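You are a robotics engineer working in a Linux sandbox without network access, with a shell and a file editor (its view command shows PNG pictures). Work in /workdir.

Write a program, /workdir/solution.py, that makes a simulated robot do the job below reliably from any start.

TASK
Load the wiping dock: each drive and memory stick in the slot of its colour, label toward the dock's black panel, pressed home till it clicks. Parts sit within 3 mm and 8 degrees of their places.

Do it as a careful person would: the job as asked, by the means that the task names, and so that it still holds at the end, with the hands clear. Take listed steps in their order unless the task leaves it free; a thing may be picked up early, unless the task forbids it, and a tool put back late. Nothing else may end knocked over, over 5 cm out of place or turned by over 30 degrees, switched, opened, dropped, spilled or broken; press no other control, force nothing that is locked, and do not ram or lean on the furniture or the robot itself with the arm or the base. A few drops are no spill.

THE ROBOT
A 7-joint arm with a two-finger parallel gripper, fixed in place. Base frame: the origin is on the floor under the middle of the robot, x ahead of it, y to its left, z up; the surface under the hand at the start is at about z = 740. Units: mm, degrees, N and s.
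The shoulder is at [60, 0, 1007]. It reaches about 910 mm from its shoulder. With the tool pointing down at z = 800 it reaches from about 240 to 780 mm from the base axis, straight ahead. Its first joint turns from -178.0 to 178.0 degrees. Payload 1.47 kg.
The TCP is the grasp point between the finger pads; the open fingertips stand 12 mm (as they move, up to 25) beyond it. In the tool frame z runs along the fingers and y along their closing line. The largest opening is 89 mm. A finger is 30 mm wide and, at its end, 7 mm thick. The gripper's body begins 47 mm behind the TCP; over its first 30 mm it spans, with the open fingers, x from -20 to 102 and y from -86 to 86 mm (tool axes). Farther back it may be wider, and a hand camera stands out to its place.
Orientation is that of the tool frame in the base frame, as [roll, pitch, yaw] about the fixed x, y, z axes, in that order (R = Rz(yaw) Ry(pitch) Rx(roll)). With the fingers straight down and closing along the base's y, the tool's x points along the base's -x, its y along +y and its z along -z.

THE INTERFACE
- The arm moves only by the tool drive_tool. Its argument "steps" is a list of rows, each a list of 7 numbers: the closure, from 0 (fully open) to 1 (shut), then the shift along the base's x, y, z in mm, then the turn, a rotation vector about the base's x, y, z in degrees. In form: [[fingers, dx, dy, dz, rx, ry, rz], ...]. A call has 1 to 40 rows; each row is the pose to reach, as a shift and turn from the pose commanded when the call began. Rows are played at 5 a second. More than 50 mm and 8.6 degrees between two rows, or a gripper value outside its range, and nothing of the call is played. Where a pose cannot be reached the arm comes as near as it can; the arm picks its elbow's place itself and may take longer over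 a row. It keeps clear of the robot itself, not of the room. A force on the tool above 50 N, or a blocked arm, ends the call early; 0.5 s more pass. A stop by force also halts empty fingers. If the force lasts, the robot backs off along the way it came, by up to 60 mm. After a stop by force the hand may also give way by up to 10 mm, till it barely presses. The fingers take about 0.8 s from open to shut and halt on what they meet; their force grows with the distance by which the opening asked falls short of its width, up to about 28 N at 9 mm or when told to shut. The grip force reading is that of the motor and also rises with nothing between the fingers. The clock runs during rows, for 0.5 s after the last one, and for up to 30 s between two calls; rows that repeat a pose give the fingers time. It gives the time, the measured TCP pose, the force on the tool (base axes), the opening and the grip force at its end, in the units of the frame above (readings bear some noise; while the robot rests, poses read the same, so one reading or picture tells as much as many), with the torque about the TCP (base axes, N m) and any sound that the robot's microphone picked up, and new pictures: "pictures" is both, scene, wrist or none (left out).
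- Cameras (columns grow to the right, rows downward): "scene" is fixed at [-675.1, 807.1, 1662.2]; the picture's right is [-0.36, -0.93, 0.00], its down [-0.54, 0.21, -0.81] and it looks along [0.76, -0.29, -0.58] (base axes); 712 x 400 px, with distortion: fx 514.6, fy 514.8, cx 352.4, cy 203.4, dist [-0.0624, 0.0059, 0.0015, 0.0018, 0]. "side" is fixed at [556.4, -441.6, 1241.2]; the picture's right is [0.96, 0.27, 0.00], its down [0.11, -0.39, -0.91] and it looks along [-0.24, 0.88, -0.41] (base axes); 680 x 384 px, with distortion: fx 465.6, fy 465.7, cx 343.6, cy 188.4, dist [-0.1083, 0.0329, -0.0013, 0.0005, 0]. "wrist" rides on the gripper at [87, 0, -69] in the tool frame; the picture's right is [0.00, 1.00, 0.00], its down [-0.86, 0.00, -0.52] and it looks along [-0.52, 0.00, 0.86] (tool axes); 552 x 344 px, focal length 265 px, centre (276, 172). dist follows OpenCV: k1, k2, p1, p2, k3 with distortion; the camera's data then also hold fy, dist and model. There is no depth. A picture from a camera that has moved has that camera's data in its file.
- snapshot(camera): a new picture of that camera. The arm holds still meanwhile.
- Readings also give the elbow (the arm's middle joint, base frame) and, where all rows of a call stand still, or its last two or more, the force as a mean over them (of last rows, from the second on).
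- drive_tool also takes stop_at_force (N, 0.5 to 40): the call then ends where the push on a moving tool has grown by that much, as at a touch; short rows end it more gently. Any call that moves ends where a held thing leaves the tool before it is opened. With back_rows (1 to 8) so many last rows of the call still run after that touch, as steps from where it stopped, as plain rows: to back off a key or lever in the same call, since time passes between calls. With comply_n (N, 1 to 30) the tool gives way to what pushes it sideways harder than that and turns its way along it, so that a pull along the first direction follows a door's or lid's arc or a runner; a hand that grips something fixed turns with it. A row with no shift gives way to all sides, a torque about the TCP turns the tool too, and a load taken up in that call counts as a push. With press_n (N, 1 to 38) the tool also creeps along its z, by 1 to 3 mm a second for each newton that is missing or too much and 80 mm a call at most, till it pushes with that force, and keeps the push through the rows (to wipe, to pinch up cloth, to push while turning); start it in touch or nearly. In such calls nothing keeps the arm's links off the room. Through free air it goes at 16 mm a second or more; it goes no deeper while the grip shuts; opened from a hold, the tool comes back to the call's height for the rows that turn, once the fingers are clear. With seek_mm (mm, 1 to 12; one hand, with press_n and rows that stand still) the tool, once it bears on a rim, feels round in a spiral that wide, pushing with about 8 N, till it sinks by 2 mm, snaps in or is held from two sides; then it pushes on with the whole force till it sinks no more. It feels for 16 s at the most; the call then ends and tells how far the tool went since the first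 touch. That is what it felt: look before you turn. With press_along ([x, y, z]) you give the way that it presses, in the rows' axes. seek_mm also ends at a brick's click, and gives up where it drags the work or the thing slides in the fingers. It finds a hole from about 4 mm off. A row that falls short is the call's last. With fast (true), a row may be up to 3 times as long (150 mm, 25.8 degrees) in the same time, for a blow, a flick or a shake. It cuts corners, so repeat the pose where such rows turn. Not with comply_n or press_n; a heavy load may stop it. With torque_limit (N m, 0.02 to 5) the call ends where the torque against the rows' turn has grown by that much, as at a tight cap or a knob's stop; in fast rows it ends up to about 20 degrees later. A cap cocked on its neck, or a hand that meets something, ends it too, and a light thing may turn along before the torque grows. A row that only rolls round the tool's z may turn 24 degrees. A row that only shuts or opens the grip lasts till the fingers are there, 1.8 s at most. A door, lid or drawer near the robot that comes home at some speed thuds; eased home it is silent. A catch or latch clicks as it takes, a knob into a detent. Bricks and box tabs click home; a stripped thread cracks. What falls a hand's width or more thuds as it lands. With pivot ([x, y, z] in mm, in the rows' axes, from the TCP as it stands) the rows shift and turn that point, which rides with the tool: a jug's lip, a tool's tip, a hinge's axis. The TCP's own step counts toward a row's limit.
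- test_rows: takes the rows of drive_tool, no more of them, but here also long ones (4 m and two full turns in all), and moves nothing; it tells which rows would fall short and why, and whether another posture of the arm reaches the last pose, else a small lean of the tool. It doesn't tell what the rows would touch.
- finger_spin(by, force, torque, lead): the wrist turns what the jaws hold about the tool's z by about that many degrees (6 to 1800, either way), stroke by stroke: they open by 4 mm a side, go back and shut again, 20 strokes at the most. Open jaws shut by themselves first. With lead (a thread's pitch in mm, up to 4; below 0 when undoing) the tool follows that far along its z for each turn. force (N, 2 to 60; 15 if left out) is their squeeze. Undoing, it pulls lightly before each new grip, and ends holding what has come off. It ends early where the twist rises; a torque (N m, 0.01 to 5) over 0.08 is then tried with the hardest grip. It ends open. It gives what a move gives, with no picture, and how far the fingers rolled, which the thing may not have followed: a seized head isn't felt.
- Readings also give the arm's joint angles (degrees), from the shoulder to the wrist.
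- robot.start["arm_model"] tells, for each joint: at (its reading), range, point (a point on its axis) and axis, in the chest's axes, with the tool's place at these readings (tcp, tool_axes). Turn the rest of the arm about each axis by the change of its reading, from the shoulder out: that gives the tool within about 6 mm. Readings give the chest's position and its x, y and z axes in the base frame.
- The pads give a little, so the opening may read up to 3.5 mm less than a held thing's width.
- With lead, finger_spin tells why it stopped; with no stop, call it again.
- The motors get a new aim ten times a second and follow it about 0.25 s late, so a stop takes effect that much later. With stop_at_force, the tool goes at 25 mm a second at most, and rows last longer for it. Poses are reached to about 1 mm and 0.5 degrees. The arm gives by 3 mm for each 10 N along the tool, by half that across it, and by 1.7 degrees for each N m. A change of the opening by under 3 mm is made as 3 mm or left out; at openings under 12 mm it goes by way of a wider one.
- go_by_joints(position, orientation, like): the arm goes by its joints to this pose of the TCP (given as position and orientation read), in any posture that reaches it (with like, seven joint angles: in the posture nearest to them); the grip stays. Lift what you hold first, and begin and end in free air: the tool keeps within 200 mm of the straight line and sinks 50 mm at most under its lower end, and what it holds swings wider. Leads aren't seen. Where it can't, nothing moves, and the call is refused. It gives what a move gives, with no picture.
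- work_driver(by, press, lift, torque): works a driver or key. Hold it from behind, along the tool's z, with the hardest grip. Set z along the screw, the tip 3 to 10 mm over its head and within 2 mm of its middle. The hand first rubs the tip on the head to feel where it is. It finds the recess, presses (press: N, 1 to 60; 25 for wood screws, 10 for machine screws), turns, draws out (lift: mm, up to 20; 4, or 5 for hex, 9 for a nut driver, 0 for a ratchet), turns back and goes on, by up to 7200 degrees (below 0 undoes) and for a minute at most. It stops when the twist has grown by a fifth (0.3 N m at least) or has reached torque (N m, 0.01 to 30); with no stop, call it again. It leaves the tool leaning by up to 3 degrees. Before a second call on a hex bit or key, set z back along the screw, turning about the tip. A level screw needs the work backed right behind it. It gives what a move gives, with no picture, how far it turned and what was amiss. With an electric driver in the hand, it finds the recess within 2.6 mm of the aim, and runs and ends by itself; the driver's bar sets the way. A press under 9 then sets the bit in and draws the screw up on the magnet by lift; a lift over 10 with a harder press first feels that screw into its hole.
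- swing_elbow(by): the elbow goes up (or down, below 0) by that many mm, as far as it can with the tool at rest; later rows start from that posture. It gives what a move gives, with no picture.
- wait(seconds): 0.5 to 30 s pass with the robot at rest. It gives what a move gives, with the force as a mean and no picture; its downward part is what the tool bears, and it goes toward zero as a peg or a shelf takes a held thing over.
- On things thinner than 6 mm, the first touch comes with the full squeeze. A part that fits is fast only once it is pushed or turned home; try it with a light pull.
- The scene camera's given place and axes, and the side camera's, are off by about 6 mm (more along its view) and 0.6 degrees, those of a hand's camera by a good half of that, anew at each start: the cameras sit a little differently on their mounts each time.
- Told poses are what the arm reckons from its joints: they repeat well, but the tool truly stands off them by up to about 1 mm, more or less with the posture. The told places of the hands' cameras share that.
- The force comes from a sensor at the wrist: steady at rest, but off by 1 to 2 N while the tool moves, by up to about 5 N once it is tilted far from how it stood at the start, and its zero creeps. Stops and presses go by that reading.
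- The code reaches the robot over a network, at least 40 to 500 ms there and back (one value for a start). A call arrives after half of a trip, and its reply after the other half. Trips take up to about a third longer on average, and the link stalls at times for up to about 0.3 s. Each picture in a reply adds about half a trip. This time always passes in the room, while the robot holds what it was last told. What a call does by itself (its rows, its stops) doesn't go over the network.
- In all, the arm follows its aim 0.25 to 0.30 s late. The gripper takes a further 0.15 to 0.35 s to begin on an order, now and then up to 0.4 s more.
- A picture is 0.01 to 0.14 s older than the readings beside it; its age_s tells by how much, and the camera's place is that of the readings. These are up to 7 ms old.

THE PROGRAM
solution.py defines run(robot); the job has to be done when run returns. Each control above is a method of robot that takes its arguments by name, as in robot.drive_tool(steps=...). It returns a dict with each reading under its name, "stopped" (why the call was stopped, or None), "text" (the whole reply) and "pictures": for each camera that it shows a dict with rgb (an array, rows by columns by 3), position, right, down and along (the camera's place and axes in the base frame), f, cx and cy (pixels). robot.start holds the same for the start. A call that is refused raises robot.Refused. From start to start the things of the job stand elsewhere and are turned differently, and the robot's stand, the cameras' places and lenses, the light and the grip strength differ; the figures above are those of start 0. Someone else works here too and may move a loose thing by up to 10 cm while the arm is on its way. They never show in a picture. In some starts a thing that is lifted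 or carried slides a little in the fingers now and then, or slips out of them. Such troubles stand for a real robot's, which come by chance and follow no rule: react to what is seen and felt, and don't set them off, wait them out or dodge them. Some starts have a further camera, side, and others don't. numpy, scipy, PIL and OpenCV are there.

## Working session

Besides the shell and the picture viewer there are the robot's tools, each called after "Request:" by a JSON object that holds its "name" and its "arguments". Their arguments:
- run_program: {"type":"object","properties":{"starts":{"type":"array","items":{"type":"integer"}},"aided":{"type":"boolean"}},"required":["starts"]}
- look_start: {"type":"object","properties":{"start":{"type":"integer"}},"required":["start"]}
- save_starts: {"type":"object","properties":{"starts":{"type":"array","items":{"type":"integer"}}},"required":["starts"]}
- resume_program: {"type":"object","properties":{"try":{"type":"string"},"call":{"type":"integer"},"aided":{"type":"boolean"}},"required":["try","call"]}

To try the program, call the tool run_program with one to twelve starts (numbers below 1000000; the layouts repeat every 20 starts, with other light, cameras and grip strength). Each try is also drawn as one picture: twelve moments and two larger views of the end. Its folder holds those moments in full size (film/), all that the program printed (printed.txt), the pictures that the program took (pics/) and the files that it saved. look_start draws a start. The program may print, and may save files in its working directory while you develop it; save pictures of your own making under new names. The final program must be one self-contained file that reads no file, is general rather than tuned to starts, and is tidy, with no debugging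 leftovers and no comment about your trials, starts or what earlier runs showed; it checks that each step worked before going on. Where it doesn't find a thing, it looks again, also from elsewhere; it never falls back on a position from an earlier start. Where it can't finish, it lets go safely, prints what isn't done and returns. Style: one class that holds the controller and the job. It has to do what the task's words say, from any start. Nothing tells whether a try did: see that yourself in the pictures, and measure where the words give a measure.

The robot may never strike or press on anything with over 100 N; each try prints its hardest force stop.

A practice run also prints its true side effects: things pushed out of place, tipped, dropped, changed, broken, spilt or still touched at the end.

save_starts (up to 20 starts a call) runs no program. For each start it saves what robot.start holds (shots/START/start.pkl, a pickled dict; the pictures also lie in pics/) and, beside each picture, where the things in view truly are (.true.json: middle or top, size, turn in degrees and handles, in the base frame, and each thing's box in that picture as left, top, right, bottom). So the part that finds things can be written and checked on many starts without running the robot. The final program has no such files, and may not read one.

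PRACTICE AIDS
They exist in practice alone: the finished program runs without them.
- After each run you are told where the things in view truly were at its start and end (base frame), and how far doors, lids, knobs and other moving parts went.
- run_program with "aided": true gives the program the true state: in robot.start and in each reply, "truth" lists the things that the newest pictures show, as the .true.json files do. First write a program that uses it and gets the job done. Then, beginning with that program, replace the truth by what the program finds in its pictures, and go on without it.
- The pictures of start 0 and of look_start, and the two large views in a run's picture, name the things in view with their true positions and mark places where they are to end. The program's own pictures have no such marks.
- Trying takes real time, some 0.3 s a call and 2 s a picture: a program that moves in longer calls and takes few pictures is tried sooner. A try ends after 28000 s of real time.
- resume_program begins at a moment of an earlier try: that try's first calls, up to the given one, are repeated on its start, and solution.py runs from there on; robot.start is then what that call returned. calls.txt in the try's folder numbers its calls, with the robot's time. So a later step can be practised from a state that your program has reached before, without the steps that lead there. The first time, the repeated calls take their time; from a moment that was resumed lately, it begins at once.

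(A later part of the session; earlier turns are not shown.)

```bash
cd /workdir && cat src/vision.py
```

```text
"""Load the wiping dock: every drive and memory stick into the slot of its colour.

Lengths are in mm, angles in degrees, forces in N.  A part's own frame has its
origin in the middle of its top, x along its width, z up and its label toward -y.
The dock's frame has its origin in the middle of its top and its black panel
toward -y, so a part that sits right has the dock's yaw.
"""
from contextlib import suppress
from itertools import islice, product
from types import SimpleNamespace as Record

import cv2
import numpy as np
from scipy.optimize import least_squares
from scipy.spatial.transform import Rotation

UP = np.array([0.0, 0.0, 1.0])
TABLE = 740.0
DOCK_SIZE = np.array([320.0, 140.0, 62.0])
HOLDER_HEIGHT = 30.0

DOWNWARD = np.diag([1.0, -1.0, -1.0])
PAD_CENTRE = 8.0
CAMERA_PLACE = np.array([87.0, 0.0, -69.0])
CAMERA_AXES = Rotation.from_euler("zy", [90, -31.15], degrees=True).as_matrix()

# band: height of the coloured piece; stand: its top over the table while in the holder;
# depth: how far it goes into the dock; rim: the coloured frame round its slot;
# sink: how far under its top the TCP takes it.
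STICK = Record(name="memory stick", width=18.1, thick=8.0, height=56.0, band=44.0, edge=1.8,
               stand=74.0, depth=12.0, rim=(27.0, 25.5), sink=10.0)
LAPTOP = Record(name="laptop drive", width=69.8, thick=9.7, height=100.0, band=28.0, edge=0.0,
                stand=110.0, depth=28.0, rim=(85.4, 30.9), sink=27.0)
DESKTOP = Record(name="desktop drive", width=101.8, thick=26.1, height=147.0, band=41.2, edge=0.0,
                 stand=157.0, depth=40.0, rim=(117.1, 47.3), sink=21.0)

# Kind of part and place of its slot on the dock.
SLOTS = {
    "purple": (STICK, (127, 30)), "yellow": (STICK, (79, 30)),
    "teal": (STICK, (127, -30)), "pink": (STICK, (79, -30)),
    "orange": (LAPTOP, (7, -30)), "green": (LAPTOP, (7, 30)),
    "blue": (DESKTOP, (-96, -30)), "red": (DESKTOP, (-96, 30)),
}

# Each colour as a line through the chroma plane, from its lit to its shaded look.
CHROMA = {
    "purple": [(0.16, -0.20), (0.25, -0.22), (0.26, -0.10)],
    "yellow": [(0.08, 0.48), (0.13, 0.75), (0.19, 1.05)],
    "teal": [(-0.25, -0.15), (-0.33, -0.15), (-0.47, -0.28)],
    "pink": [(0.19, 0.05), (0.28, 0.13), (0.34, 0.32)],
    "orange": [(0.34, 0.56), (0.39, 0.70), (0.44, 0.95)],
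    "green": [(-0.26, 0.04), (-0.32, 0.07), (-0.33, 0.17)],
    "blue": [(-0.07, -0.30), (-0.15, -0.40), (-0.20, -0.48)],
    "red": [(0.54, 0.33), (0.66, 0.43), (0.82, 0.55)],
}

SQUARE_TURNS = Rotation.create_group("O").as_matrix()
SIDES = np.array([[1.0, 0, 0], [-1, 0, 0], [0, 1, 0], [0, -1, 0]])


# ---------------------------------------------------------------- geometry

def wrap(angle):
    return (angle + 180.0) % 360.0 - 180.0


def turn(axis, angle):
    return Rotation.from_euler(axis, angle, degrees=True).as_matrix()


def level(angle):
    """The level unit vector at this angle from the base's x."""
    return np.array([np.cos(np.radians(angle)), np.sin(np.radians(angle)), 0.0])


def placed(points, pose):
    """Points of an upright thing at pose (x, y, z, yaw), in the base frame."""
    return np.asarray(points, float) @ turn("z", pose[3]).T + pose[:3]


def box_corners(half_x, half_y, low, high):
    return np.array([[x, y, z] for x in (-half_x, half_x) for y in (-half_y, half_y)
                     for z in (low, high)], float)


def box_distances(points, box):
    """How far points are from an upright box, given by the pose of its top and its size; below 0 inside."""
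    pose, size = box
    beyond = abs((points - pose[:3]) @ turn("z", pose[3]) + size[2] / 2 * UP) - size / 2
    return np.linalg.norm(np.maximum(beyond, 0), axis=-1) + np.minimum(beyond.max(axis=-1), 0)


def size_of(kind):
    return np.array([kind.width, kind.thick, kind.height])


# ---------------------------------------------------------------- pictures

def make_view(picture, opening, mount=np.zeros(6), white=None):
    """A wrist picture with its camera; mount corrects the told camera by a shift and a turn."""
    told = Rotation.from_matrix(np.array([picture[k] for k in ("right", "down", "along")]).T)
    view = Record(rgb=np.asarray(picture["rgb"], np.float32), told_axes=told.as_matrix(),
                  told_place=np.array(picture["position"], float), f=picture["f"],
                  centre=np.array([picture["cx"], picture["cy"]]) - 0.5, likeness={},
                  source=(picture, opening))
    view.axes, view.place = mounted(view, mount)
    view.tool_axes = view.told_axes @ CAMERA_AXES.T
    view.tool_place = view.told_place - view.tool_axes @ CAMERA_PLACE
    view.clear = np.ones(view.rgb.shape[:2], np.float32)
    view.clear[[0, 1, -2, -1]] = view.clear[:, [0, 1, -2, -1]] = 0
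    for side in (-1, 1):
        finger = np.array([[x, side * (opening / 2 + y), z] for x in (-16, 16)
                           for y, z in ((0, 26), (10, 26), (0, -47), (38, -47))])
        hide(view, finger @ view.tool_axes.T + view.tool_place)
    smooth = cv2.GaussianBlur(view.rgb, (0, 0), 0.7)
    if white is None:
        light = smooth.min(axis=2)
        white = np.median(smooth[light >= np.percentile(light, 95)], axis=0)
    logs = np.log((smooth + 4) / (white + 4)).astype(np.float32)
    view.chroma = logs @ np.array([[0.7071, 0.4082], [-0.7071, 0.4082], [0, -0.8165]], np.float32)
    view.light = (smooth / white).max(axis=2).astype(np.float32)
    return view


def mounted(view, mount):
    return (view.told_axes @ Rotation.from_rotvec(mount[3:], degrees=True).as_matrix(),
            view.told_place + view.told_axes @ mount[:3])


def project(view, points, camera=None):
    axes, place = camera or (view.axes, view.place)
    local = (points - place) @ axes
    return local[..., :2] / np.maximum(local[..., 2:], 1.0) * view.f + view.centre


def hide(view, points):
    """Leave out of a view what lies behind the body with these corners."""
    if ((points - view.place) @ view.axes[:, 2]).min() > 10:
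        pixels = np.clip(project(view, points), -3000, 3000).round().astype(np.int32)
        cv2.fillConvexPoly(view.clear, cv2.convexHull(pixels), 0)


def on_plane(view, pixels, height):
    """Where the rays through these pixels meet a level plane."""
    flat = (np.asarray(pixels, float) - view.centre) / view.f
    rays = np.concatenate([flat, np.ones_like(flat[..., :1])], axis=-1) @ view.axes.T
    return view.place + rays * (height - view.place[2]) / np.minimum(rays[..., 2:], -1e-3)


def sample(image, pixels):
    """The image at any array of pixel places; zero outside it."""
    flat = np.clip(pixels.reshape(-1, 2), -9, 9999).astype(np.float32)
    count = len(flat)
    grid = np.zeros((count // 1024 + 1, 1024, 2), np.float32)
    grid.reshape(-1, 2)[:count] = flat
    values = cv2.remap(image, grid, None, cv2.INTER_LINEAR)
    return values.reshape(-1, *image.shape[2:])[:count].reshape(pixels.shape[:-1] + image.shape[2:])


def likeness(view, colour):
    """For each pixel, from 0 to 1, how much it looks like this colour."""
    if colour not in view.likeness:
        line = np.array(CHROMA[colour], np.float32)
        distance = np.full(view.light.shape, np.inf, np.float32)
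        for start, step in zip(line, np.diff(line, axis=0)):
            offset = view.chroma - start
            along = np.clip(offset @ step / (step @ step), 0, 1)
            distance = np.minimum(distance, np.linalg.norm(offset - along[..., None] * step, axis=2))
        view.likeness[colour] = (np.clip((0.115 - distance) / 0.06, 0, 1)
                                 * np.clip((view.light - 0.12) / 0.06, 0, 1))
    return view.likeness[colour]


def find_edges(view, colour, pixels, normals, reach):
    """Along each outward normal, the point where the colour ends, and whether it is there."""
    steps = np.arange(-reach - 2.5, reach + 2.51, 0.25)
    lines = pixels[:, None] + normals[:, None] * steps[:, None]
    rgb, like = sample(view.rgb, lines), sample(likeness(view, colour), lines)
    middle = steps[10:-10]
    drop = np.maximum(like[:, :-20], like[:, 4:-16]) - np.minimum(like[:, 20:], like[:, 16:-4])
    slope = np.linalg.norm(rgb[:, 4:] - rgb[:, :-4], axis=2)
    merit = slope[:, 8:-8] * np.clip(drop, 0, 1)
    best = merit.argmax(axis=1)
    rows = np.arange(len(pixels))[:, None]
    window = best[:, None] + 8 + np.arange(-6, 7)
    weight = np.clip(slope[rows, window] - 0.4 * slope[rows, window[:, 6:7]], 0, None)
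    offset = (weight * steps[2:-2][window]).sum(axis=1) / (weight.sum(axis=1) + 1e-9)
    seen = sample(view.clear, lines).min(axis=1) > 0.99
    found = seen & (merit.max(axis=1) > 3) & (drop[rows[:, 0], best] > 0.35) & (abs(offset) <= middle[-1])
    return pixels + normals * offset[:, None], found, seen


def image_normals(view, points, tangents, outward):
    pixels = project(view, points)
    normals = (project(view, points + tangents) - pixels)[:, ::-1] * [1, -1]
    normals /= np.linalg.norm(normals, axis=1, keepdims=True) + 1e-9
    side = np.sign(((project(view, points + outward) - pixels) * normals).sum(axis=1))
    return pixels, normals * side[:, None]


# ---------------------------------------------------------------- the dock

def seat(colour, dock):
    """The pose of a part that is home in its slot."""
    kind, slot = SLOTS[colour]
    return np.array([*placed([*slot, kind.height - kind.depth], dock), dock[3]])


def rim_outline(colour):
    """Points round a slot's coloured rim, with their outward directions."""
    kind, slot = SLOTS[colour]
    size = np.array([*kind.rim, 0.0])
    points, outward = [], []
    for side in SIDES:
        along = np.cross(UP, side)
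        length = abs(along @ size)
        for share in np.linspace(-0.38, 0.38, int(length / 4)):
            points.append(np.array([*slot, 0.0]) + side * size / 2 + along * share * length)
            outward.append(side)
    return np.array(points), np.array(outward)


RIMS = {colour: rim_outline(colour) for colour in SLOTS}


def rim_edges(view, pose, reach):
    """The rim points that are found in a view (in the dock's frame, as pixels, with normals) and how many should be."""
    found_points, found_pixels, found_normals, in_view = [], [], [], 0
    axes = turn("z", pose[3])
    for colour, (points, outward) in RIMS.items():
        outward = outward @ axes.T
        pixels, normals = image_normals(view, placed(points, pose), np.cross(UP, outward), outward)
        edges, found, seen = find_edges(view, colour, pixels, normals, reach)
        beyond = edges + 2.5 * normals
        found &= (np.linalg.norm(sample(view.chroma, beyond), axis=1) < 0.15) & (sample(view.light, beyond) > 0.45)
        found_points.append(points[found])
        found_pixels.append(edges[found])
        found_normals.append(normals[found])
        in_view += seen.sum()
    return np.vstack(found_points), np.vstack(found_pixels), np.vstack(found_normals), in_view


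def fit_dock(views, pose, mount, calibrate=False, reaches=(5, 3, 2)):
    """Refine the dock's pose on its rims; to calibrate, also its height and the camera's mount.

    Also tells how many rim points are in view and how many of them support the pose.
    """
    start = np.concatenate([pose, [0.0], mount])
    free = np.ones(11, bool) if calibrate else np.array([1, 1, 0, 1, 1] + [0] * 6, bool)
    firmness = np.array([0.2, 0.2, 0.2, 0.6, 1, 0.05, 0.05, 0.05, 1, 1, 1])
    state = start.copy()

    def residuals(values):
        state[free] = values
        parts = [((project(view, placed(points, state), mounted(view, state[5:])) - pixels) * normals).sum(axis=1)
                 + state[4] for view, (points, pixels, normals, _) in zip(views, edges)]
        return np.concatenate(parts + [firmness * (state - start)])

    for reach in reaches:
        for view in views:
            view.axes, view.place = mounted(view, state[5:])
        edges = [rim_edges(view, state[:4], reach) for view in views]
        in_view = sum(e[3] for e in edges)
        if sum(len(e[0]) for e in edges) < 12:
            return Record(pose=np.array(pose), mount=mount, support=0, in_view=in_view)
        result = least_squares(residuals, state[free], loss="cauchy", f_scale=reach / 6)
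        misses = residuals(result.x)[:-len(state)]
    return Record(pose=state[:4].copy(), mount=state[5:].copy(), support=(abs(misses) < 0.7).sum(), in_view=in_view)


def search_dock(view, height):
    """The likeliest pose of the dock in a view and its score, by its pattern of colours."""
    cell, cells = 4.0, 260
    middle = on_plane(view, view.centre, height)
    chroma = view.chroma * np.clip((view.light - 0.2) / 0.2, 0, 1)[..., None]
    chroma = chroma / np.maximum(np.linalg.norm(chroma, axis=2, keepdims=True), 0.3)
    size = (DOCK_SIZE[1::-1] / cell).astype(int)
    pattern = np.zeros((*size, 2), np.float32)
    spots = (np.stack(np.meshgrid(*map(np.arange, size[::-1])), axis=-1) + 0.5) * cell - DOCK_SIZE[:2] / 2
    for colour, (kind, slot) in SLOTS.items():
        offset = abs(spots - slot)
        rim = (offset < np.array(kind.rim) / 2).all(axis=2) & ~(offset < np.array(kind.rim) / 2 - [6, 8]).all(axis=2)
        pattern[rim] = CHROMA[colour][1] / np.linalg.norm(CHROMA[colour][1])
    pattern -= pattern.mean(axis=(0, 1))
    steps = (np.arange(cells) - (cells - 1) / 2) * cell
    grid = np.stack([*np.meshgrid(steps, steps), np.zeros((cells, cells))], axis=-1)
    best_score, best_pose = -1.0, None
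    for yaw in np.arange(-180, 180, 3.0):
        frame = np.array([*middle, yaw])
        plan = sample(chroma, project(view, placed(grid, frame)))
        scores = cv2.matchTemplate(plan, pattern, cv2.TM_CCORR) / (pattern ** 2).sum()
        _, score, _, corner = cv2.minMaxLoc(scores)
        if score > best_score:
            centre = steps[list(corner)] + (size[::-1] - 1) * cell / 2
            best_score, best_pose = score, np.array([*placed([*centre, 0], frame), yaw])
    return best_pose, best_score


def dock_white(views, pose):
    """The colour of the dock's white top, as this camera shows it."""
    points = placed([[x, y, 0] for x in range(-150, 151, 10) for y in (-62, 0, 62)], pose)
    colours = []
    for view in views:
        pixels = project(view, points)
        colours.append(sample(view.rgb, pixels)[sample(view.clear, pixels) > 0.99])
    return np.median(np.vstack(colours), axis=0)


# ---------------------------------------------------------------- the parts

def silhouette(view, kind, axes, origin):
    """Points on the outline of a part's coloured piece (own frame), with their image normals."""
    corners = box_corners(kind.width / 2 - kind.edge, kind.thick / 2 - kind.edge, kind.edge - kind.band, -kind.edge)
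    pixels = project(view, corners @ axes.T + origin)
    hull = cv2.convexHull(pixels.astype(np.float32), returnPoints=False)[:, 0]
    points, normals = [np.zeros((0, 3))], [np.zeros((0, 2))]
    for first, second in zip(hull, np.roll(hull, -1)):
        step = pixels[second] - pixels[first]
        length = np.linalg.norm(step)
< truncated lines 320-492 >
...[0]), (x, -body[2]))], -0.3)]),
                  coloured=np.concatenate([across((x - 0.8, 0, 0.7), (x, -0.2 * kind.band, 0.7), (x, -0.8 * kind.band, 0.7)),
                                           along(top, -0.7)]),
                  uncoloured=along(top, 0.9),
                  dark=across(*[(x, -z, 0.7) for z in body]),
                  beyond=across((x + 3, -kind.height, 0.7)))


def held_pixels(view, kind, lines, places, tilt):
    """Where a held part's lines show for each of these places of the TCP, and how well each is in sight."""
    axes = view.tool_axes @ turn("y", -tilt) @ DOWNWARD
    past_top = (view.place - view.tool_place) @ axes[:, 0] + places[:, :1] - kind.width / 2
    in_sight = np.where(lines[:, 0, 2] < -1, np.clip(past_top / 4, 0, 1), 1)
    return project(view, (lines - places[:, None, None]) @ axes.T + view.tool_place), in_sight


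def fit_held(view, colour, grip):
    """The grip as a view shows it, for a part that may have slid and turned about the pads since it was taken."""
    kind = SLOTS[colour][0]
    model = held_model(kind)
    logs = cv2.GaussianBlur(np.log(view.rgb + 15), (0, 0), 1.0)
    slopes = [np.linalg.norm(slope, axis=2) for slope in np.gradient(logs, axis=(0, 1))]
    hue = np.array(CHROMA[colour][1], np.float32)
    agreement = view.chroma @ hue / np.linalg.norm(hue) / np.maximum(np.linalg.norm(view.chroma, axis=2), 0.2)
    coloured = np.clip((agreement - 0.5) / 0.4, 0, 1)
    dark = np.clip((0.6 - view.light) / 0.2, 0, 1) * np.clip((0.6 - np.linalg.norm(view.chroma, axis=2)) / 0.2, 0, 1)
    cues = [(model.across, slopes[0] / (slopes[0] + 0.06), 1.0), (model.along, slopes[1] / (slopes[1] + 0.06), 0.5),
            (model.coloured, coloured, 0.3), (model.uncoloured, 1 - coloured, 0.3), (model.dark, dark, 0.3),
            (model.beyond, np.clip(view.light / 0.5, 0, 1) * (1 - likeness(view, colour)), 0.4)]
    cues = [cue for cue in cues if len(cue[0])]

    def on_centre_line(tilt):
        return grip[0] - PAD_CENTRE * (np.sin(np.radians(tilt)) - np.sin(np.radians(grip[3])))

    slides = np.array([[x, 0, z] for x in np.linspace(-2.1, 2.1, 7) for z in np.arange(-5, 26 - grip[2], 0.8)])
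    best_score, state = -np.inf, None
    for tilt in grip[3] + np.arange(-24, 24.1, 0.4):
        places = slides + [on_centre_line(tilt), 0, grip[2]]
        scores = -0.05 * abs(slides[:, 0]) - 0.003 * abs(slides[:, 2]) - 0.008 * abs(tilt - grip[3])
        for lines, image, weight in cues:
            pixels, in_sight = held_pixels(view, kind, lines, places, tilt)
            scores += weight * (in_sight * sample(image, pixels).mean(axis=2) + (1 - in_sight) * 0.55).sum(axis=1)
        if scores.max() > best_score:
            best_score, state = scores.max(), np.array([*places[scores.argmax()], tilt, 0.0])

    edges = np.concatenate([model.across, model.along])
    lengthwise = np.arange(len(edges)) >= len(model.across)
    rough = state
    for reach in (2.0, 1.5):
        (pixels,), (in_sight,) = held_pixels(view, kind, edges, state[None, :3], state[3])
        normals = (pixels[:, -1] - pixels[:, 0])[:, ::-1] * [1, -1]
        normals /= np.linalg.norm(normals, axis=1, keepdims=True) + 1e-9
        normals[lengthwise] *= np.sign(normals[lengthwise, :1] * edges[lengthwise, 0, 1:2])
        normals = np.repeat(normals, edges.shape[1], axis=0)
        found, trust = strongest_edges(view, pixels.reshape(-1, 2), normals, reach)
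        trust *= np.repeat(in_sight, edges.shape[1])

        def residuals(state):
            pixels = held_pixels(view, kind, edges, state[None, :3], state[3])[0].reshape(-1, 2)
            misses = ((pixels - found) * normals).sum(axis=1) + state[4] * np.repeat(lengthwise, edges.shape[1])
            return np.concatenate([trust * np.arcsinh(misses / 0.5) * 0.5, 0.3 * (state - rough)[2:4],
                                   [0.7 * (state[0] - on_centre_line(state[3])), state[1], 4 * state[4]]])

        state = least_squares(residuals, state).x
    return Record(grip=state[:4], score=best_score / sum(len(lines) * weight for lines, _, weight in cues))


def strongest_edges(view, pixels, normals, reach):
    """Along each normal, the point where the picture changes most, and how far to trust it."""
    steps = np.arange(-reach - 2, reach + 2.01, 0.25)
    rgb = sample(view.rgb, pixels[:, None] + normals[:, None] * steps[:, None])
    slope = np.linalg.norm(rgb[:, 4:] - rgb[:, :-4], axis=2)
    rows = np.arange(len(pixels))[:, None]
    window = slope[:, 6:-6].argmax(axis=1)[:, None] + np.arange(13)
    peak = slope[rows, window[:, 6:7]]
    weight = np.clip(slope[rows, window] - 0.4 * peak, 0, None)
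    offset = (weight * steps[2:-2][window]).sum(axis=1) / (weight.sum(axis=1) + 1e-9)
    return pixels + normals * offset[:, None], np.clip((peak[:, 0] - 4) / 12, 0, 1)


# ---------------------------------------------------------------- a part that has fallen

def box_surface(half_x, half_y, low, high, cell):
    """Points spread over a box's faces, with the face's normal times the area that each stands for."""
    start, size = np.array([-half_x, -half_y, low]), np.array([2 * half_x, 2 * half_y, high - low])
    counts = np.maximum(np.round(size / cell), 2).astype(int)
    points, areas = [], []
    for axis, normal in enumerate(np.eye(3)):
        for side in (0, 1):
            shares = [[side] if other == axis else (np.arange(count) + 0.5) / count for other, count in enumerate(counts)]
            face = start + np.stack(np.meshgrid(*shares), axis=-1).reshape(-1, 3) * size
            points.append(face)
            areas.append(np.tile((2 * side - 1) * normal * size.prod() / size[axis] / len(face), (len(face), 1)))
    return np.vstack(points), np.vstack(areas)


def depth_map(view, boxes, table):
    """For each pixel, how far along the camera's axis the table or the nearest of these boxes is."""
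    pixels = np.stack(np.meshgrid(*map(np.arange, view.clear.shape[::-1])), axis=-1)
    rays = np.concatenate([(pixels - view.centre) / view.f, np.ones_like(pixels[..., :1])], axis=-1) @ view.axes.T
    depth = (table - view.place[2]) / np.minimum(rays[..., 2], -1e-3)
    for pose, size in boxes:
        axes = turn("z", pose[3])
        middle = (pose[:3] - size[2] / 2 * UP - view.place) @ axes
        crossings = np.array([middle - size / 2, middle + size / 2])[:, None, None] / (rays @ axes + 1e-9)
        entry, leave = crossings.min(axis=0).max(axis=-1), crossings.max(axis=0).min(axis=-1)
        depth = np.where((0 < entry) & (entry < leave), np.minimum(depth, entry), depth)
    return depth.astype(np.float32)


def sightings(view, image, points):
    """An image at these points, and whether each is in sight."""
    layers = sample(np.dstack([image, view.clear, view.depth]), project(view, points))
    return layers[..., 0], layers[..., 1] * ((points - view.place) @ view.axes[:, 2] < layers[..., 2] + 5)


def surface_score(views, images, surface, axes, origins):
    """For each pose of a surface, the mean of the images over it, counting what is out of sight as 0."""
    points = np.einsum("nij,mj->nmi", axes, surface[0]) + origins[:, None]
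    areas = np.einsum("nij,mj->nmi", axes, surface[1])
    total = 0.0
    for view, image in zip(views, images):
        way = view.place - origins
        facing = np.maximum(np.einsum("nmi,ni->nm", areas, way / np.linalg.norm(way, axis=1, keepdims=True)), 0)
        values, in_sight = sightings(view, image, points)
        total += (values * in_sight * facing).sum(axis=1) / np.sqrt(facing.sum(axis=1))
    return total / len(views) / np.sqrt(np.linalg.norm(surface[1], axis=1).sum() / 4)


def colour_spots(views, colour, near, radius, table, boxes):
    """Places in free space that show a colour in most of the views that see them."""
    cell = 2.5 + SLOTS[colour][0].thick / 10
    steps = np.arange(-radius, radius, cell)
    spots = np.stack(np.meshgrid(near[0] + steps, near[1] + steps, np.arange(table + 2, table + 230, cell)), axis=-1)
    spots = spots[np.linalg.norm((spots - near)[..., :2], axis=-1) < radius]
    spots = spots[sum(sample(likeness(view, colour) * view.clear, project(view, spots)) for view in views) > 1.3]
    values, in_sight = np.transpose([sightings(view, likeness(view, colour), spots) for view in views], (1, 0, 2))
    good = (values * in_sight).sum(axis=0) > np.maximum(0.6 * in_sight.sum(axis=0), 1.3)
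    return spots[good & (np.min([box_distances(spots, box) for box in boxes], axis=0) > 2)]


def bridge_label(view, colour, near):
    """Let the label of a stick count as its colour, by filling short gaps between coloured pixels."""
    reach = int(15 * view.f / np.linalg.norm(view.place - near))
    filled = likeness(view, colour)
    others = np.max([likeness(view, other) for other in SLOTS if SLOTS[other][0] is not STICK], axis=0)
    plain = filled * view.clear * (1 - cv2.dilate(cv2.erode(others, np.ones((2, 2), np.uint8)), np.ones((9, 9), np.uint8)))
    for angle in range(0, 180, 10):
        end = np.round(reach * level(angle)[:2]).astype(int)
        line = cv2.line(np.zeros((2 * reach + 1,) * 2, np.uint8), (reach - end).tolist(), (reach + end).tolist(), 1)
        filled = np.maximum(filled, cv2.morphologyEx(plain, cv2.MORPH_CLOSE, line | line[::-1, ::-1]))
    view.likeness[colour] = filled


def height_under(place, table, boxes):
    """The height of the highest surface under a place."""
    return max([table] + [box[0][2] for box in boxes
                          if box[0][2] < place[2] and box_distances(np.array([*place[:2], box[0][2] - 1]), box) < 2])


def search_band(views, colour, spots, table):
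    """Axes and middle of the coloured piece that covers its colour best, by annealing from these spots."""
    kind = SLOTS[colour][0]
    random = np.random.default_rng(0)
    band = box_surface(kind.width / 2, kind.thick / 2, -kind.band / 2, kind.band / 2, max(kind.width, kind.band) / 8)
    count = 1200
    turns = Rotation.from_euler("z", random.uniform(0, 360, (4 * count, 1)), degrees=True) * Rotation.from_matrix(
        random.choice(SQUARE_TURNS, 4 * count)) * Rotation.from_rotvec(
        random.normal(size=(4 * count, 3)) * random.choice([0, 0.4], (4 * count, 1)))
    middles = random.choice(spots, 4 * count)
    for heat in np.geomspace(1, 0.06, 12):
        images = [2 * cv2.GaussianBlur(likeness(view, colour), (0, 0), 0.5 + 2 * heat) - 0.8 for view in views]
        lowest = middles[:, 2] - abs(turns.as_matrix()[:, 2]) @ [kind.width, kind.thick, kind.band] / 2
        scores = surface_score(views, images, band, turns.as_matrix(), middles) - 0.05 * np.maximum(table - lowest, 0)
        best = np.argsort(-scores)[:count // 15]
        result = turns[best[0]].as_matrix(), middles[best[0]]
        parents = np.resize(best, count)
        noise = heat * random.normal(size=(count, 6)) * (np.arange(count) >= len(best))[:, None]
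        turns = Rotation.from_rotvec(0.2 * noise[:, :3]) * turns[parents]
        middles = middles[parents] + 4 * noise[:, 3:]
    return result


def refine_fallen(views, colour, axes, middle, table, boxes):
    """Fit the coloured piece to its outline; where it seems to rest on a face, take that as level."""
    kind = SLOTS[colour][0]

    def fit(axes, middle, height_spread, tilt_spread):
        def frame(state):
            turned = Rotation.from_rotvec(state[3:], degrees=True).as_matrix() @ axes
            return turned, state[:3] + turned[:, 2] * kind.band / 2

        spread = np.array([6, 6, height_spread, tilt_spread, tilt_spread, 10])
        state, share = fit_part(views, colour, frame, [*middle, 0, 0, 0], spread)
        return Record(axes=frame(state)[0], middle=state[:3], size=size_of(kind), share=share)

    free, resting = fit(axes, middle, 6.0, 10.0), []
    for upward, axis in enumerate(free.axes.T):
        levelling = Rotation.align_vectors([UP], [axis * np.sign(axis[2])])[0]
        axes = levelling.as_matrix() @ free.axes
        lying = np.array([*free.middle[:2], height_under(free.middle, table, boxes) + size_of(kind)[upward] / 2])
        if kind is STICK and abs(free.axes[2, 2]) < 0.3 and abs(lying[2] - free.middle[2]) < 8:
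            resting.append((fit(axes, lying, 0.005, 0.005), 0.5))
        elif np.degrees(levelling.magnitude()) < 15:
            resting.append((fit(axes, free.middle, 6.0, 0.005), 0.85))
    part = max((part for part, needed in resting if part.share >= needed * free.share), key=lambda part: part.share, default=free)
    part.share = max(part.share, free.share)
    return part


def body_evidence(views, kind, axes, middle, table, boxes):
    """How well the pictures and the room bear out a part's uncoloured end, for a coloured piece at this pose."""
    half = (6.0, 2.3) if kind is STICK else (kind.width / 2, kind.thick / 2)
    body = box_surface(*half, kind.band / 2 - kind.height, -kind.band / 2 - 2, kind.height / 14)
    images = []
    for view in views:
        grey = np.clip((0.22 - np.linalg.norm(view.chroma, axis=2)) / 0.12, 0, 1)
        slope = np.linalg.norm(np.gradient(np.log(view.light + 0.1)), axis=0)
        busy = np.clip(cv2.GaussianBlur(slope, (0, 0), 1.5 if kind is STICK else 3) / 0.05, 0, 1)
        dark = np.clip((0.45 - view.light) / 0.15, 0, 1)
        images.append((grey * (1 - dark) * (0.3 + 0.7 * busy) if kind is STICK else np.maximum(dark, busy)).astype(np.float32))
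    points = body[0] @ axes.T + middle
    inside = np.min([box_distances(points, box) for box in boxes], axis=0) < -3
    return (surface_score(views, images, body, axes[None], middle[None])[0] + 0.12 * axes[2, 2]
            - 0.5 * inside.mean() - 5 * (points[:, 2] < table - 4).mean())


def find_fallen(views, colour, near, radius, table, boxes):
    """Axes and origin of a part that lies, leans or stands anywhere near a place, or None."""
    kind = SLOTS[colour][0]
    for view in views:
        view.depth = depth_map(view, boxes, table)
        if kind is STICK:
            bridge_label(view, colour, np.array([*near[:2], table]))
    spots, found = colour_spots(views, colour, near, radius, table, boxes), []
    while len(spots) > 10 and len(found) < 3:
        part = refine_fallen(views, colour, *search_band(views, colour, spots, table), table, boxes)
        options = [(body_evidence(views, kind, axes, part.middle, table, boxes), axes) for axes in (part.axes, part.axes @ DOWNWARD)]
        evidence, part.axes = max(options, key=lambda option: option[0])
        part.origin, part.quality = part.middle + part.axes[:, 2] * kind.band / 2, part.share + 0.2 * evidence
        found.append(part)
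        for view in views:
            explained = Record(**{**vars(view), "clear": np.ones_like(view.clear)})
            hide(explained, box_corners(kind.width / 2 + 3, kind.thick / 2 + 3, -kind.band - 3, 3) @ part.axes.T + part.origin)
            spots = spots[sample(explained.clear, project(view, spots)) > 0.5]
    return max((part for part in found if part.share > 0.3), key=lambda part: part.quality, default=None)
```

```bash
cd /workdir && sed -n 295,530p src/core.py
```

```text
        return views

    def follow_dock(self, view, update=True):
        """Check in a view that the dock has not been moved, and bring its pose up to date."""
        self.hide_inserted(view, self.dock)
        fit = fit_dock([view], self.dock, self.mount)
        if update and fit.in_view >= 30 and fit.support >= 0.6 * fit.in_view:
            self.dock = fit.pose
        elif fit.in_view >= 60 and fit.support < 0.3 * fit.in_view:
            self.dock_moved = True
            raise Trouble("the dock is no longer where it was")

    def take_stock(self, views, near=None, radius=np.inf):
        """Note where the waiting parts stand; sticks are too small to be trusted from afar."""
        for colour in SLOTS:
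            if colour not in [*self.inserted, *self.fallen] and (near is not None or SLOTS[colour][0] is not STICK):
                found = find_standing(views, colour, self.table, near, radius)
                if found and found.quality > 0.3:
                    self.stands[colour] = found.pose

    def obstacles(self, but):
        """The dock, the holders and all parts but one, as boxes."""
        boxes = [(self.dock, DOCK_SIZE)]
        for colour, (kind, _) in SLOTS.items():
            if colour in self.inserted:
                boxes.append((seat(colour, self.dock), size_of(kind)))
            elif colour in self.stands and colour != but and colour not in self.fallen:
                boxes.append((self.stands[colour], size_of(kind)))
        for large in (False, True):
            group = [(pose, SLOTS[colour][0]) for colour, pose in self.stands.items() if (SLOTS[colour][0] is DESKTOP) == large]
            if group:
                yaw = max(group, key=lambda item: item[1].width)[0][3]
                corners = np.vstack([placed(box_corners(kind.width / 2, kind.thick / 2, 0, 0), pose) for pose, kind in group])
                corners = corners @ turn("z", yaw)
                middle = turn("z", yaw) @ (corners.max(axis=0) + corners.min(axis=0)) / 2
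                boxes.append((np.array([*middle[:2], self.table + HOLDER_HEIGHT, yaw]),
                              np.array([*np.ptp(corners, axis=0)[:2] + 36, HOLDER_HEIGHT])))
        return boxes

    def facing_away(self, pose):
        """The heading along a part that has the camera on the side away from the robot."""
        return pose[3] + (180 if abs(wrap(pose[3] - self.bearing(pose))) > 90 else 0)

    def guesses(self, colour):
        """Places worth a closer look; sticks are small, so the laptop drives beside them lead the way."""
        guides = [c for c in SLOTS if SLOTS[c][0] is LAPTOP and SLOTS[colour][0] is STICK]
        yield from [self.stands[guide] for guide in [colour, *guides] if guide in self.stands][:2]
        for round_ in range(len(SURVEYS)):
            self.survey(round_)
            views = self.without_dock(self.overview)
            for guide in [*guides, colour]:
                found = find_standing(views, guide, self.table, self.dock, 520)
                if found and found.quality > 0.25 and self.within_area(found.pose):
                    yield found.pose

    def within_area(self, place):
        return 300 < np.linalg.norm((place[:3] - self.shoulder)[:2]) < 860

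    def locate(self, colour):
        """The pose of a part in its holder, looked at from both sides to tell where its label is."""
        for guess in self.guesses(colour):
            for offset in (100, 100, 140):
                heading = self.facing_away(guess)
                middle = hand([*guess[:2], self.table + 305] - 50 * level(heading), heading, 20)
                sides = [shifted(middle, side * offset * level(heading + 90)) for side in (-1, 1)]
                sides.sort(key=lambda pose: np.linalg.norm((pose - self.pose)[:3]))
                views = [self.look_from(pose, heading) for pose in sides]
                for view in views:
                    self.follow_dock(view, update=False)
                views = self.without_dock(views)
                found = find_standing(views, colour, self.table, guess, 220)
                if not found or found.quality < 0.15 or not self.within_area(found.pose):
                    break
                evidence = label_evidence(views, colour, found.pose)
                if np.linalg.norm((found.pose - guess)[:2]) < 25 and abs(evidence) > 0.3:
                    if colour not in self.stands or np.linalg.norm((found.pose - self.stands[colour])[:2]) > 10:
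                        self.take_stock(views, found.pose, 200)
                    return found.pose + [0, 0, 0, 180 * (evidence < 0)]
                guess = found.pose
        raise Trouble("it was not found")

    def measure_grip(self):
        """See how the held part lies in the fingers by now; return the view, with the part left out."""
        view, held = self.look(), self.held
        fit = fit_held(view, held.colour, held.taken)
        if fit.score > 0.55:
            held.grip = fit.grip
        axes, origin = held_frame(view, held.grip)
        hide(view, box_corners(held.kind.width / 2 + 2, held.kind.thick / 2 + 1, -held.kind.height - 2, 0) @ axes.T + origin)
        return view

    # ------------------------------------------------------------ the job

    def plan_grip(self, colour, pose):
        """A deep grip, tilted so that the arm reaches both the part and its slot."""
        kind = SLOTS[colour][0]
        heading = self.facing_away(pose)

        def cost(grip):
            pick = hand_pose(pose[:3] + 35 * UP, heading, grip)
            place = hand_pose(seat(colour, self.dock)[:3] + (kind.depth + 20) * UP, self.dock[3] + heading - pose[3], grip)
            return max(self.stretch(pick), self.stretch(place), LONGEST_STRETCH - 12) + 0.1 * abs(grip[3] - 14)

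        return min((grip_at(kind, tilt) for tilt in range(10 if kind is STICK else 0, 37, 2)), key=cost)

    def foot_height(self):
        return self.pose[2] - self.held.grip[2] - self.held.kind.height

    def holding(self, mouth, height):
        """The hand's pose that has the held part upright, with its foot this high over a slot's mouth."""
        return hand_pose(mouth[:3] + (height + self.held.kind.height) * UP, mouth[3] + self.held.flip, self.held.grip)

    def dock_mouth(self):
        return np.array([*placed([*SLOTS[self.held.colour][1], 0], self.dock), self.dock[3]])

    def beside_slot(self):
        """A pose to one side of the slot, where the camera sees both the slot and the held part."""
        kind, inward = self.held.kind, self.inward(self.dock, self.dock[3] + 90)
        for distance in (30, -30, -20, -10):
            pose = shifted(self.holding(self.dock_mouth(), 25), distance * inward)
            if self.stretch(pose) <= LONGEST_STRETCH and self.highest_near(pose, kind.thick / 2 + 10) <= self.dock[2]:
                return pose
        return self.holding(self.dock_mouth(), 25)

    def take(self, colour, span, **grip):
        """Shut the fingers on a part that is this thick between them."""
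        self.set_opening(0)
        if not span - 4 < self.opening < span + 3:
            self.set_opening(span + 12)
            raise Trouble("the fingers missed it")
        self.held = Record(colour=colour, kind=SLOTS[colour][0], span=span, **grip)

    def pick(self, colour):
        kind = SLOTS[colour][0]
        self.set_opening(kind.thick + 20)
        pose = self.locate(colour)
        grip = self.plan_grip(colour, pose)
        hover = self.within_reach(hand_pose(pose[:3] + (45 - grip[2]) * UP, self.facing_away(pose), grip), pose[3])
        way = self.way_up(hover, pose[3])[::-1]
        self.move(way[0])
        for stop in (way[:2], way[2:] + [hover]):
            self.move(*stop)
            found = refine_standing(self.without_dock([self.look()]), colour, pose, 3.0)
            if found.share < 0.3:
                raise Trouble("it is no longer where it was")
            pose = found.pose
        heading = self.facing_away(pose)
        target = hand_pose(pose, heading, grip)
        self.move(self.within_reach(shifted(target, (35 - grip[2]) * UP), heading))
        self.listen()
        self.move(shifted(target, (25 - grip[2]) * UP), target, careful=True)
        self.stands[colour] = pose
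        self.take(colour, kind.thick, grip=grip, taken=grip, flip=heading - pose[3])

    def holder_mouth(self):
        return at_height(self.stands[self.held.colour], self.table + HOLDER_HEIGHT)

    def lift(self):
        """Draw the held part out of its holder."""
        holder = self.holder_mouth()
        self.move(self.holding(holder, 15), careful=True)
        self.measure_grip()
        self.held.grip[[0, 3]] = self.held.taken[[0, 3]]
        if self.foot_height() < holder[2] - 3:
            self.set_down()
            raise Trouble("it did not come out of its holder")
        self.move(shifted(self.pose, max(0, holder[2] + 12 - self.foot_height()) * UP), careful=True)

    def highest_near(self, pose, distance):
        """The highest top within a distance of the held part's middle line, with the hand at this pose."""
        line = np.linspace((-0.5, 0, 0), (0.5, 0, 0), 7) * self.held.kind.width - [self.held.grip[0], 0, 0]
        return max([self.dock[2]] + [box[0][2] for box in self.obstacles(self.held.colour)
                                     if box_distances(placed(line, at_height(pose, box[0][2])), box).min() < distance])

    def low_way(self, goal):
        """Poses from here to above goal that keep the held part's foot just clear of all that it passes."""
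        shares = np.linspace(0, 1, int(np.linalg.norm((goal - self.pose)[:2]) / 15) + 3)
        heading = self.bearing(goal) + wrap(goal[3] - self.bearing(goal))

        def way_turning_at(share):
            way = self.pose + shares[:, None] * (goal - self.pose)
            way[:, 3] = np.interp(shares, [share, share + 0.3], [self.pose[3], heading])
            for _ in range(2):
                way = np.array([self.within_reach(pose) for pose in way])
                tops = [self.highest_near(pose, self.held.kind.thick / 2 + 25) for pose in way]
                way[:, 2] = np.maximum.accumulate(tops[::-1])[::-1] + 25 + self.pose[2] - self.foot_height()
            return way

        return min(map(way_turning_at, (0, 0.15, 0.3, 0.5, 0.7)), key=lambda way: way[:, 2].sum())

    def carry(self, goal, line=None):
        """Bring the held part to the pose that goal() gives, low and guarded, with a look at the dock on the way."""
        way = self.low_way(goal())
        self.move(*self.way_up(self.pose, line, way[0, 2]), *way[1:len(way) // 2], careful=True)
        view = self.measure_grip()
        if not self.dock_moved:
            self.follow_dock(view, update=False)
        way = self.low_way(goal())
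        self.move(*self.way_up(self.pose, None, way[0, 2]), *way[1:], goal(), careful=True)

    def enter(self, mouth, shift):
        """Lower the held part's foot lightly into a slot; tell whether it went in, else lift it again."""
        small = self.held.kind is STICK
        mouth = np.array([*placed([*shift, 0], mouth), mouth[3]])
        self.move(self.holding(mouth, 20), careful=True)
        self.listen()
        goal = self.holding(mouth, -5 if small else -10)
        sunk = self.push(11 if small else 6, goal)
        if self.heard_click or self.pose[2] <= goal[2] or (small and sunk > 3 and self.foot_height() < mouth[2] - 2):
            return True
        self.ease_off()
        self.move(shifted(self.pose, 20 * UP))
        return False

    def insert(self):
        """Put the held part into its slot and press it home."""
        colour, kind = self.held.colour, self.held.kind
        for shift in FEELING:
            self.move(self.beside_slot(), careful=True)
            self.follow_dock(self.measure_grip())
            if not self.enter(self.dock_mouth(), shift):
                continue
            self.press_home(shifted(self.pose, -(kind.depth + 3) * UP))
            if not self.heard_click:
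                self.measure_grip()
            if self.heard_click or self.foot_height() < self.dock[2] - kind.depth / 2:
                self.inserted.append(colour)
                self.clicked += [colour] * self.heard_click
                self.let_go()
                return
            self.move(shifted(self.pose, 30 * UP))
        self.dock_moved = True
        raise Trouble("it does not go into its slot")

    def press_home(self, goal):
        self.push(34, goal)
```

```bash
cd /workdir && sed -n 315,495p src/vision.py; cat src/dev.py src/drops.py
```

```text
    hull = cv2.convexHull(pixels.astype(np.float32), returnPoints=False)[:, 0]
    points, normals = [np.zeros((0, 3))], [np.zeros((0, 2))]
    for first, second in zip(hull, np.roll(hull, -1)):
        step = pixels[second] - pixels[first]
        length = np.linalg.norm(step)
        if length > 3:
            normal = step[::-1] * [1, -1] / length
            normal *= np.sign(normal @ (pixels[first] - pixels.mean(axis=0)))
            shares = np.linspace(0.12, 0.88, int(np.clip(length / 2, 3, 30)))
            points.append(corners[first] + shares[:, None] * (corners[second] - corners[first]))
            normals.append(np.tile(normal, (len(shares), 1)))
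    return np.vstack(points), np.vstack(normals)


def fit_part(views, colour, frame, state, spread, reaches=(4, 3, 2)):
    """Refine state, for which frame(state) gives a part's axes and origin, on its outline.

    spread says how far each value is expected to lie from where it starts.
    Returns the state and the share of the outline in view that agrees with it.
    """
    kind = SLOTS[colour][0]
    start = state = np.array(state, float)

    def outline(view, points, normals, state):
        axes, origin = frame(state)
        points = points @ axes.T + origin
        rounding = kind.edge * view.f / np.maximum((points - view.place) @ view.axes[:, 2], 1.0)
        return project(view, points) + normals * rounding[:, None]

    def residuals(state):
        parts = [((outline(view, points, normals, state) - pixels) * normals).sum(axis=1)
                 for view, points, normals, pixels in edges]
        return np.concatenate(parts + [0.5 * (state - start) / spread])

    for reach in reaches:
        edges, in_view = [], 0
        for view in views:
            points, normals = silhouette(view, kind, *frame(state))
            pixels, found, seen = find_edges(view, colour, outline(view, points, normals, state), normals, reach)
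            edges.append((view, points[found], normals[found], pixels[found]))
            in_view += seen.sum()
        if sum(len(e[1]) for e in edges) < 8:
            return start, 0.0
        state = least_squares(residuals, state, loss="cauchy", f_scale=max(0.6, reach / 4)).x
    return state, (abs(residuals(state)[:-len(state)]) < 1.2).sum() / in_view


def standing_scores(views, colour, places, yaw):
    """How well a part that stands with its top at each of these places fills its colour."""
    kind = SLOTS[colour][0]
    half = np.array([kind.width, kind.thick, 0]) / 2
    axes = turn("z", yaw)
    top = np.array([[x, y, 0] for x in np.linspace(-0.8, 0.8, 7) for y in (-0.55, 0.55)]) * half
    total, weight = np.zeros(len(places)), np.zeros(len(places))
    for view in views:
        like = likeness(view, colour)
        inside = project(view, places[:, None] + top @ axes.T)
        seen = sample(view.clear, inside).mean(axis=1)
        score = sample(like, inside).sum(axis=1) / len(top) / np.maximum(seen, 0.5)
        for side in SIDES:
            along = np.cross(UP, side) * half
            edge = (side * half + np.array([-0.7, 0, 0.7])[:, None] * along) @ axes.T
            facing = ((view.place - places - edge[1]) @ (axes @ side) > 0)[:, None, None]
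            outside = places[:, None] + edge + 3.5 * (axes @ side) - facing * kind.band * UP
            score -= 0.3 * sample(like, project(view, outside)).mean(axis=1)
        total += score * seen ** 2
        weight += seen ** 2
    return total / (weight + 0.15)


def find_standing(views, colour, table, near=None, radius=np.inf):
    """The pose of a part that stands in its holder (yaw up to a half turn), or None."""
    kind = SLOTS[colour][0]
    height = table + kind.stand
    places = [np.zeros((0, 3))]
    for view in views:
        solid = cv2.erode(likeness(view, colour) * view.clear, np.ones((2, 2), np.uint8)) > 0.6
        places.append(on_plane(view, np.argwhere(solid)[:, ::-1] - 0.5, height))
    cell = 1.5 + kind.thick / 12
    places = np.unique(np.round(np.vstack(places) / cell), axis=0) * cell
    places[:, 2] = height
    places = places[np.linalg.norm(places[:, :2], axis=1) < 900]
    if near is not None:
        places = places[np.linalg.norm(places[:, :2] - near[:2], axis=1) < radius]
    if len(places) == 0:
        return None
    hits = sum(sample(likeness(view, colour), project(view, places)) for view in views)
    sights = sum(sample(view.clear, project(view, places)) for view in views)
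    places = places[hits >= 0.5 * sights]
    if len(places) == 0:
        return None
    yaws = np.arange(0, 180, 15.0 if kind is STICK else 5.0)
    scores = np.array([standing_scores(views, colour, places, yaw) for yaw in yaws])
    best = None
    for _ in range(4):
        row, column = np.unravel_index(scores.argmax(), scores.shape)
        if scores[row, column] < 0.35:
            break
        found = refine_standing(views, colour, np.array([*places[column], yaws[row]]))
        if best is None or found.quality > best.quality:
            best = found
        scores[:, np.linalg.norm(places - places[column], axis=1) < 15] = 0
    return best


def refine_standing(views, colour, pose, yaw_spread=10.0):
    height = pose[2]
    state, share = fit_part(views, colour, lambda s: (turn("z", s[2]), np.array([s[0], s[1], height])),
                            pose[[0, 1, 3]], np.array([10.0, 10.0, yaw_spread]))
    pose = np.array([state[0], state[1], height, state[2]])
    fill = standing_scores(views, colour, pose[None, :3], pose[3])[0]
    return Record(pose=pose, share=share, fill=fill, quality=share * max(fill, 0.0))


def label_evidence(views, colour, pose):
    """Above 0 where the label of a part at this pose is toward its -y, below 0 where it is opposite."""
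    kind = SLOTS[colour][0]

    def patch(image, view, side, across, down):
        points = [[sign * x * kind.width, side * kind.thick / 2, -z] for sign in (-1, 1)
                  for x in np.linspace(*across, 5) for z in np.linspace(*down, 9)]
        pixels = project(view, placed(points, pose))
        return sample(image, pixels[sample(view.clear, pixels) > 0.99])

    paleness = []
    for side in (-1, 1):
        view = max(views, key=lambda view: side * view.place @ level(pose[3] + 90))
        if kind is STICK:
            label = patch(view.rgb, view, side, (0.03, 0.27), (11, 31))
            plain = patch(view.chroma, view, side, (0.03, 0.27), (11, 31))
        else:
            label = patch(view.light, view, side, (0.27, 0.37), (kind.band + 5, 1.8 * kind.band))
            plain = patch(view.light, view, side, (0.1, 0.37), (0.35 * kind.band, 0.8 * kind.band))
        if min(len(label), len(plain)) < 30:
            return 0.0
        if kind is STICK:
            hue = np.array(CHROMA[colour][0])
            paleness.append(np.log(np.percentile(label.min(axis=1), 70) + 4) - np.median(plain @ hue) / (hue @ hue))
        else:
            paleness.append(np.log(np.median(label) / np.median(plain)))
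    return paleness[0] - paleness[1]


# ---------------------------------------------------------------- the part in the hand

def held_frame(view, grip):
    """Axes (x toward the camera's side) and origin of the part in the fingers.

    A grip is the TCP's place in that frame and the tool's tilt against the part.
    """
    axes = view.tool_axes @ turn("y", -grip[3]) @ DOWNWARD
    return axes, view.tool_place - grip[:3] @ axes.T


def held_model(kind):
    """What the camera sees of a held part: edges across it, edges along it, and lines on and off its faces."""
    x, y = kind.width / 2, kind.thick / 2

    def across(*places):
        return np.array([np.linspace((a, -share * y, z), (a, share * y, z), 8) for a, z, share in places])

    def along(stretches, out=0.0):
        return np.array([np.linspace((a, side * (y + out), b), (c, side * (y + out), d), 8)
                         for (a, b), (c, d) in stretches for side in (-1, 1)])

    if kind is STICK:
        cut = 0.3 * kind.edge
        return Record(across=across((cut - x, -cut, 0.5), (x - cut, -cut, 0.5), (x - cut, cut - kind.band, 0.5),
                                    (6.0, -kind.height, 0.25)),
                      along=along([((x - 1, 14 - kind.band), (x - 1, 2 - kind.band))]),
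                      coloured=across(*[(x, -z, 0.4) for z in (4, 15, 30, 41)]),
                      uncoloured=np.zeros((0, 8, 3)), dark=np.zeros((0, 8, 3)),
                      beyond=across((x + 2, -kind.height - 3, 0.8), (-x - 3, 0, 0.4)))
    body = kind.band + np.array([0.08, 0.5, 0.9]) * (kind.height - kind.band)
    top = [((x - 1, 0), (0.55 * x, 0)), ((0.5 * x, 0), (0, 0))]
    return Record(across=across((x, 0, 0.7), (x, -kind.band, 0.7), (x - 0.3, -kind.height, 0.7)),
                  along=np.concatenate([along([((x, -2), (x, 2 - kind.band))] + top),
                                        along([((x, -body[0]), (x, -body[2]))], -0.3)]),
                  coloured=np.concatenate([across((x - 0.8, 0, 0.7), (x, -0.2 * kind.band, 0.7), (x, -0.8 * kind.band, 0.7)),
                                           along(top, -0.7)]),
                  uncoloured=along(top, 0.9),


# ======== development hooks (not in the final file)
import pickle, sys, time
_LOG=open('log.txt','w'); _SH=[]; _ST=dict(truth=None,job=None,t=0)
np.set_printoptions(linewidth=250,suppress=True,precision=2)
def _log(*a): print(*a,file=_LOG,flush=True)
def _stack():
    f=sys._getframe(2); n=[]
    while f:
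        if f.f_code.co_name not in('w','drive','look','look_from','<listcomp>','run','<genexpr>','<module>','load') and f.f_globals is globals(): n.append(f.f_code.co_name)
        f=f.f_back
    return '/'.join(n[::-1])
class _Proxy:
    def __init__(s,r): s.r=r; s.start=r.start; s.Refused=r.Refused; s.n=0
    def __getattr__(s,name):
        def w(**kw):
            o=getattr(s.r,name)(**kw); s.n+=1; j=_ST['job']
            if name=='snapshot' and kw['camera']=='wrist':
                _SH.append(dict(tag=_stack(),n=s.n,pic=o['pictures'].get('wrist'),truth=o.get('truth'),opening=j.opening,mount=j.mount,white=j.white,dock=j.dock,held=j.held and j.held.grip is not None and dict(colour=j.held.colour,grip=j.held.grip.copy(),taken=j.held.taken.copy(),flip=j.held.flip),stands=dict(j.stands),fallen=dict(j.fallen),colour=_ST.get('colour'),loaded=list(j.inserted),pose=j.pose.copy()))
                x=''
                if j.held and o.get('truth'):
                    x=[(t['centre'],t['yaw'],t['tilt'],t['foot_top_z']) for t in o['truth'] if t['name']==j.held.kind.name and np.hypot(*(np.array(t['centre'][:2])-j.pose[:2]))<22]
                _log(s.n,'SNAP',len(_SH)-1,_stack(),x)
            elif 'position' in o:
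                ex=[l for l in o['text'].split('\n') if l.split(':')[0] not in ('t','position','orientation','wrist_force','torque','opening','gripper_force','joint angles','elbow','chest position','chest axes',"joints allow a turn about the tool's z of",'mean force')]
                _log(s.n,o['t'],_stack(),len(kw.get('steps',[])),o['position'],o['orientation'],'F',o['wrist_force'],'T',o['torque'],'op',o['opening'],o['gripper_force'],'J',[round(a) for a in o['joint angles'][::2]],o['stopped'] or '',[e[:90] for e in ex] or ''); _ST['t']=o['t']
            return o
        return w
def _short(r):
    if isinstance(r,Record): return {k:(np.round(v,2) if isinstance(v,(float,np.ndarray)) else v) for k,v in vars(r).items() if k not in('size','mount','origin')}
    return r
def _trace(name):
    f=globals()[name]
    def w(*a,**k):
        t=time.time(); r=f(*a,**k); _log('   >',name,[x for x in a if isinstance(x,str)],_short(r),'%.1fs'%(time.time()-t)); return r
    globals()[name]=w
for _n in ('search_dock','fit_dock','find_standing','label_evidence','fit_held','find_fallen'):
    if _n in globals(): _trace(_n)
_load=DockLoader.load
def _load2(s,c,*a):
    _ST['colour']=c; _log('=====',c)
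    try: return _load(s,c,*a)
    except Trouble as e: _log('TROUBLE',c,e); raise
DockLoader.load=_load2
_Trouble_init=Trouble.__init__
def run(robot):
    j=_ST['job']=DockLoader(_Proxy(robot))
    if 'DEV_SETUP' in globals(): DEV_SETUP(j)
    try: j.run()
    finally:
        pickle.dump(_SH,open('shots.pkl','wb')); print('t',_ST['t'],'calls',j.robot.n)

# ---- experiment: let go of each part somewhere along the carry and photograph where it ends
def DEV_SETUP(job):
    rng=np.random.default_rng(int(abs(job.pose[0])*10))
    def work():
        s=job
        s.move(shifted(s.pose, UP * max(0, s.table + 380 - s.pose[2]))); s.move(hand(s.pose, s.bearing(s.pose), 20))
        s.find_dock(); s.take_stock(s.without_dock(s.overview))
        for i,c in enumerate(s.order()):
          try:
            _ST['colour']=c; _log('=====',c)
            if i in (0,2): s.load(c); continue
            s.straighten(); s.pick(c); s.lift()
            way=s.low_way(s.beside_slot()); way=np.array([*s.way_up(s.pose,s.held.holder[3],way[0,2]),*way[1:]])
            _log('way feet',(way[:,2]-s.pose[2]+s.foot_height()).round())
            n=int(rng.uniform(5,len(way)-2)); s.move(*way[:n+1],careful=True)
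            _log('DROP',c,n,len(way),s.pose,s.foot_height())
            k=s.held.kind; s.held=None; s.set_opening(k.thick+12); P=s.pose.copy(); s.fallen[c]=P[:3]
            s.move(*s.way_up(s.pose),leeway=40); s.set_opening(89)
            b=s.bearing(P); m=hand([*P[:2],s.table+305],b,25)
            def photo():
                for r,t in((-50,-120),(-170,0),(-50,120),(20,0)): s.look_from(shifted(m,r*level(b)+t*level(b+90)),b)
            photo()
          except Trouble as e:
            _log('TROUBLE',c,e); print(c,e); s.recover()
    job.work=work
```

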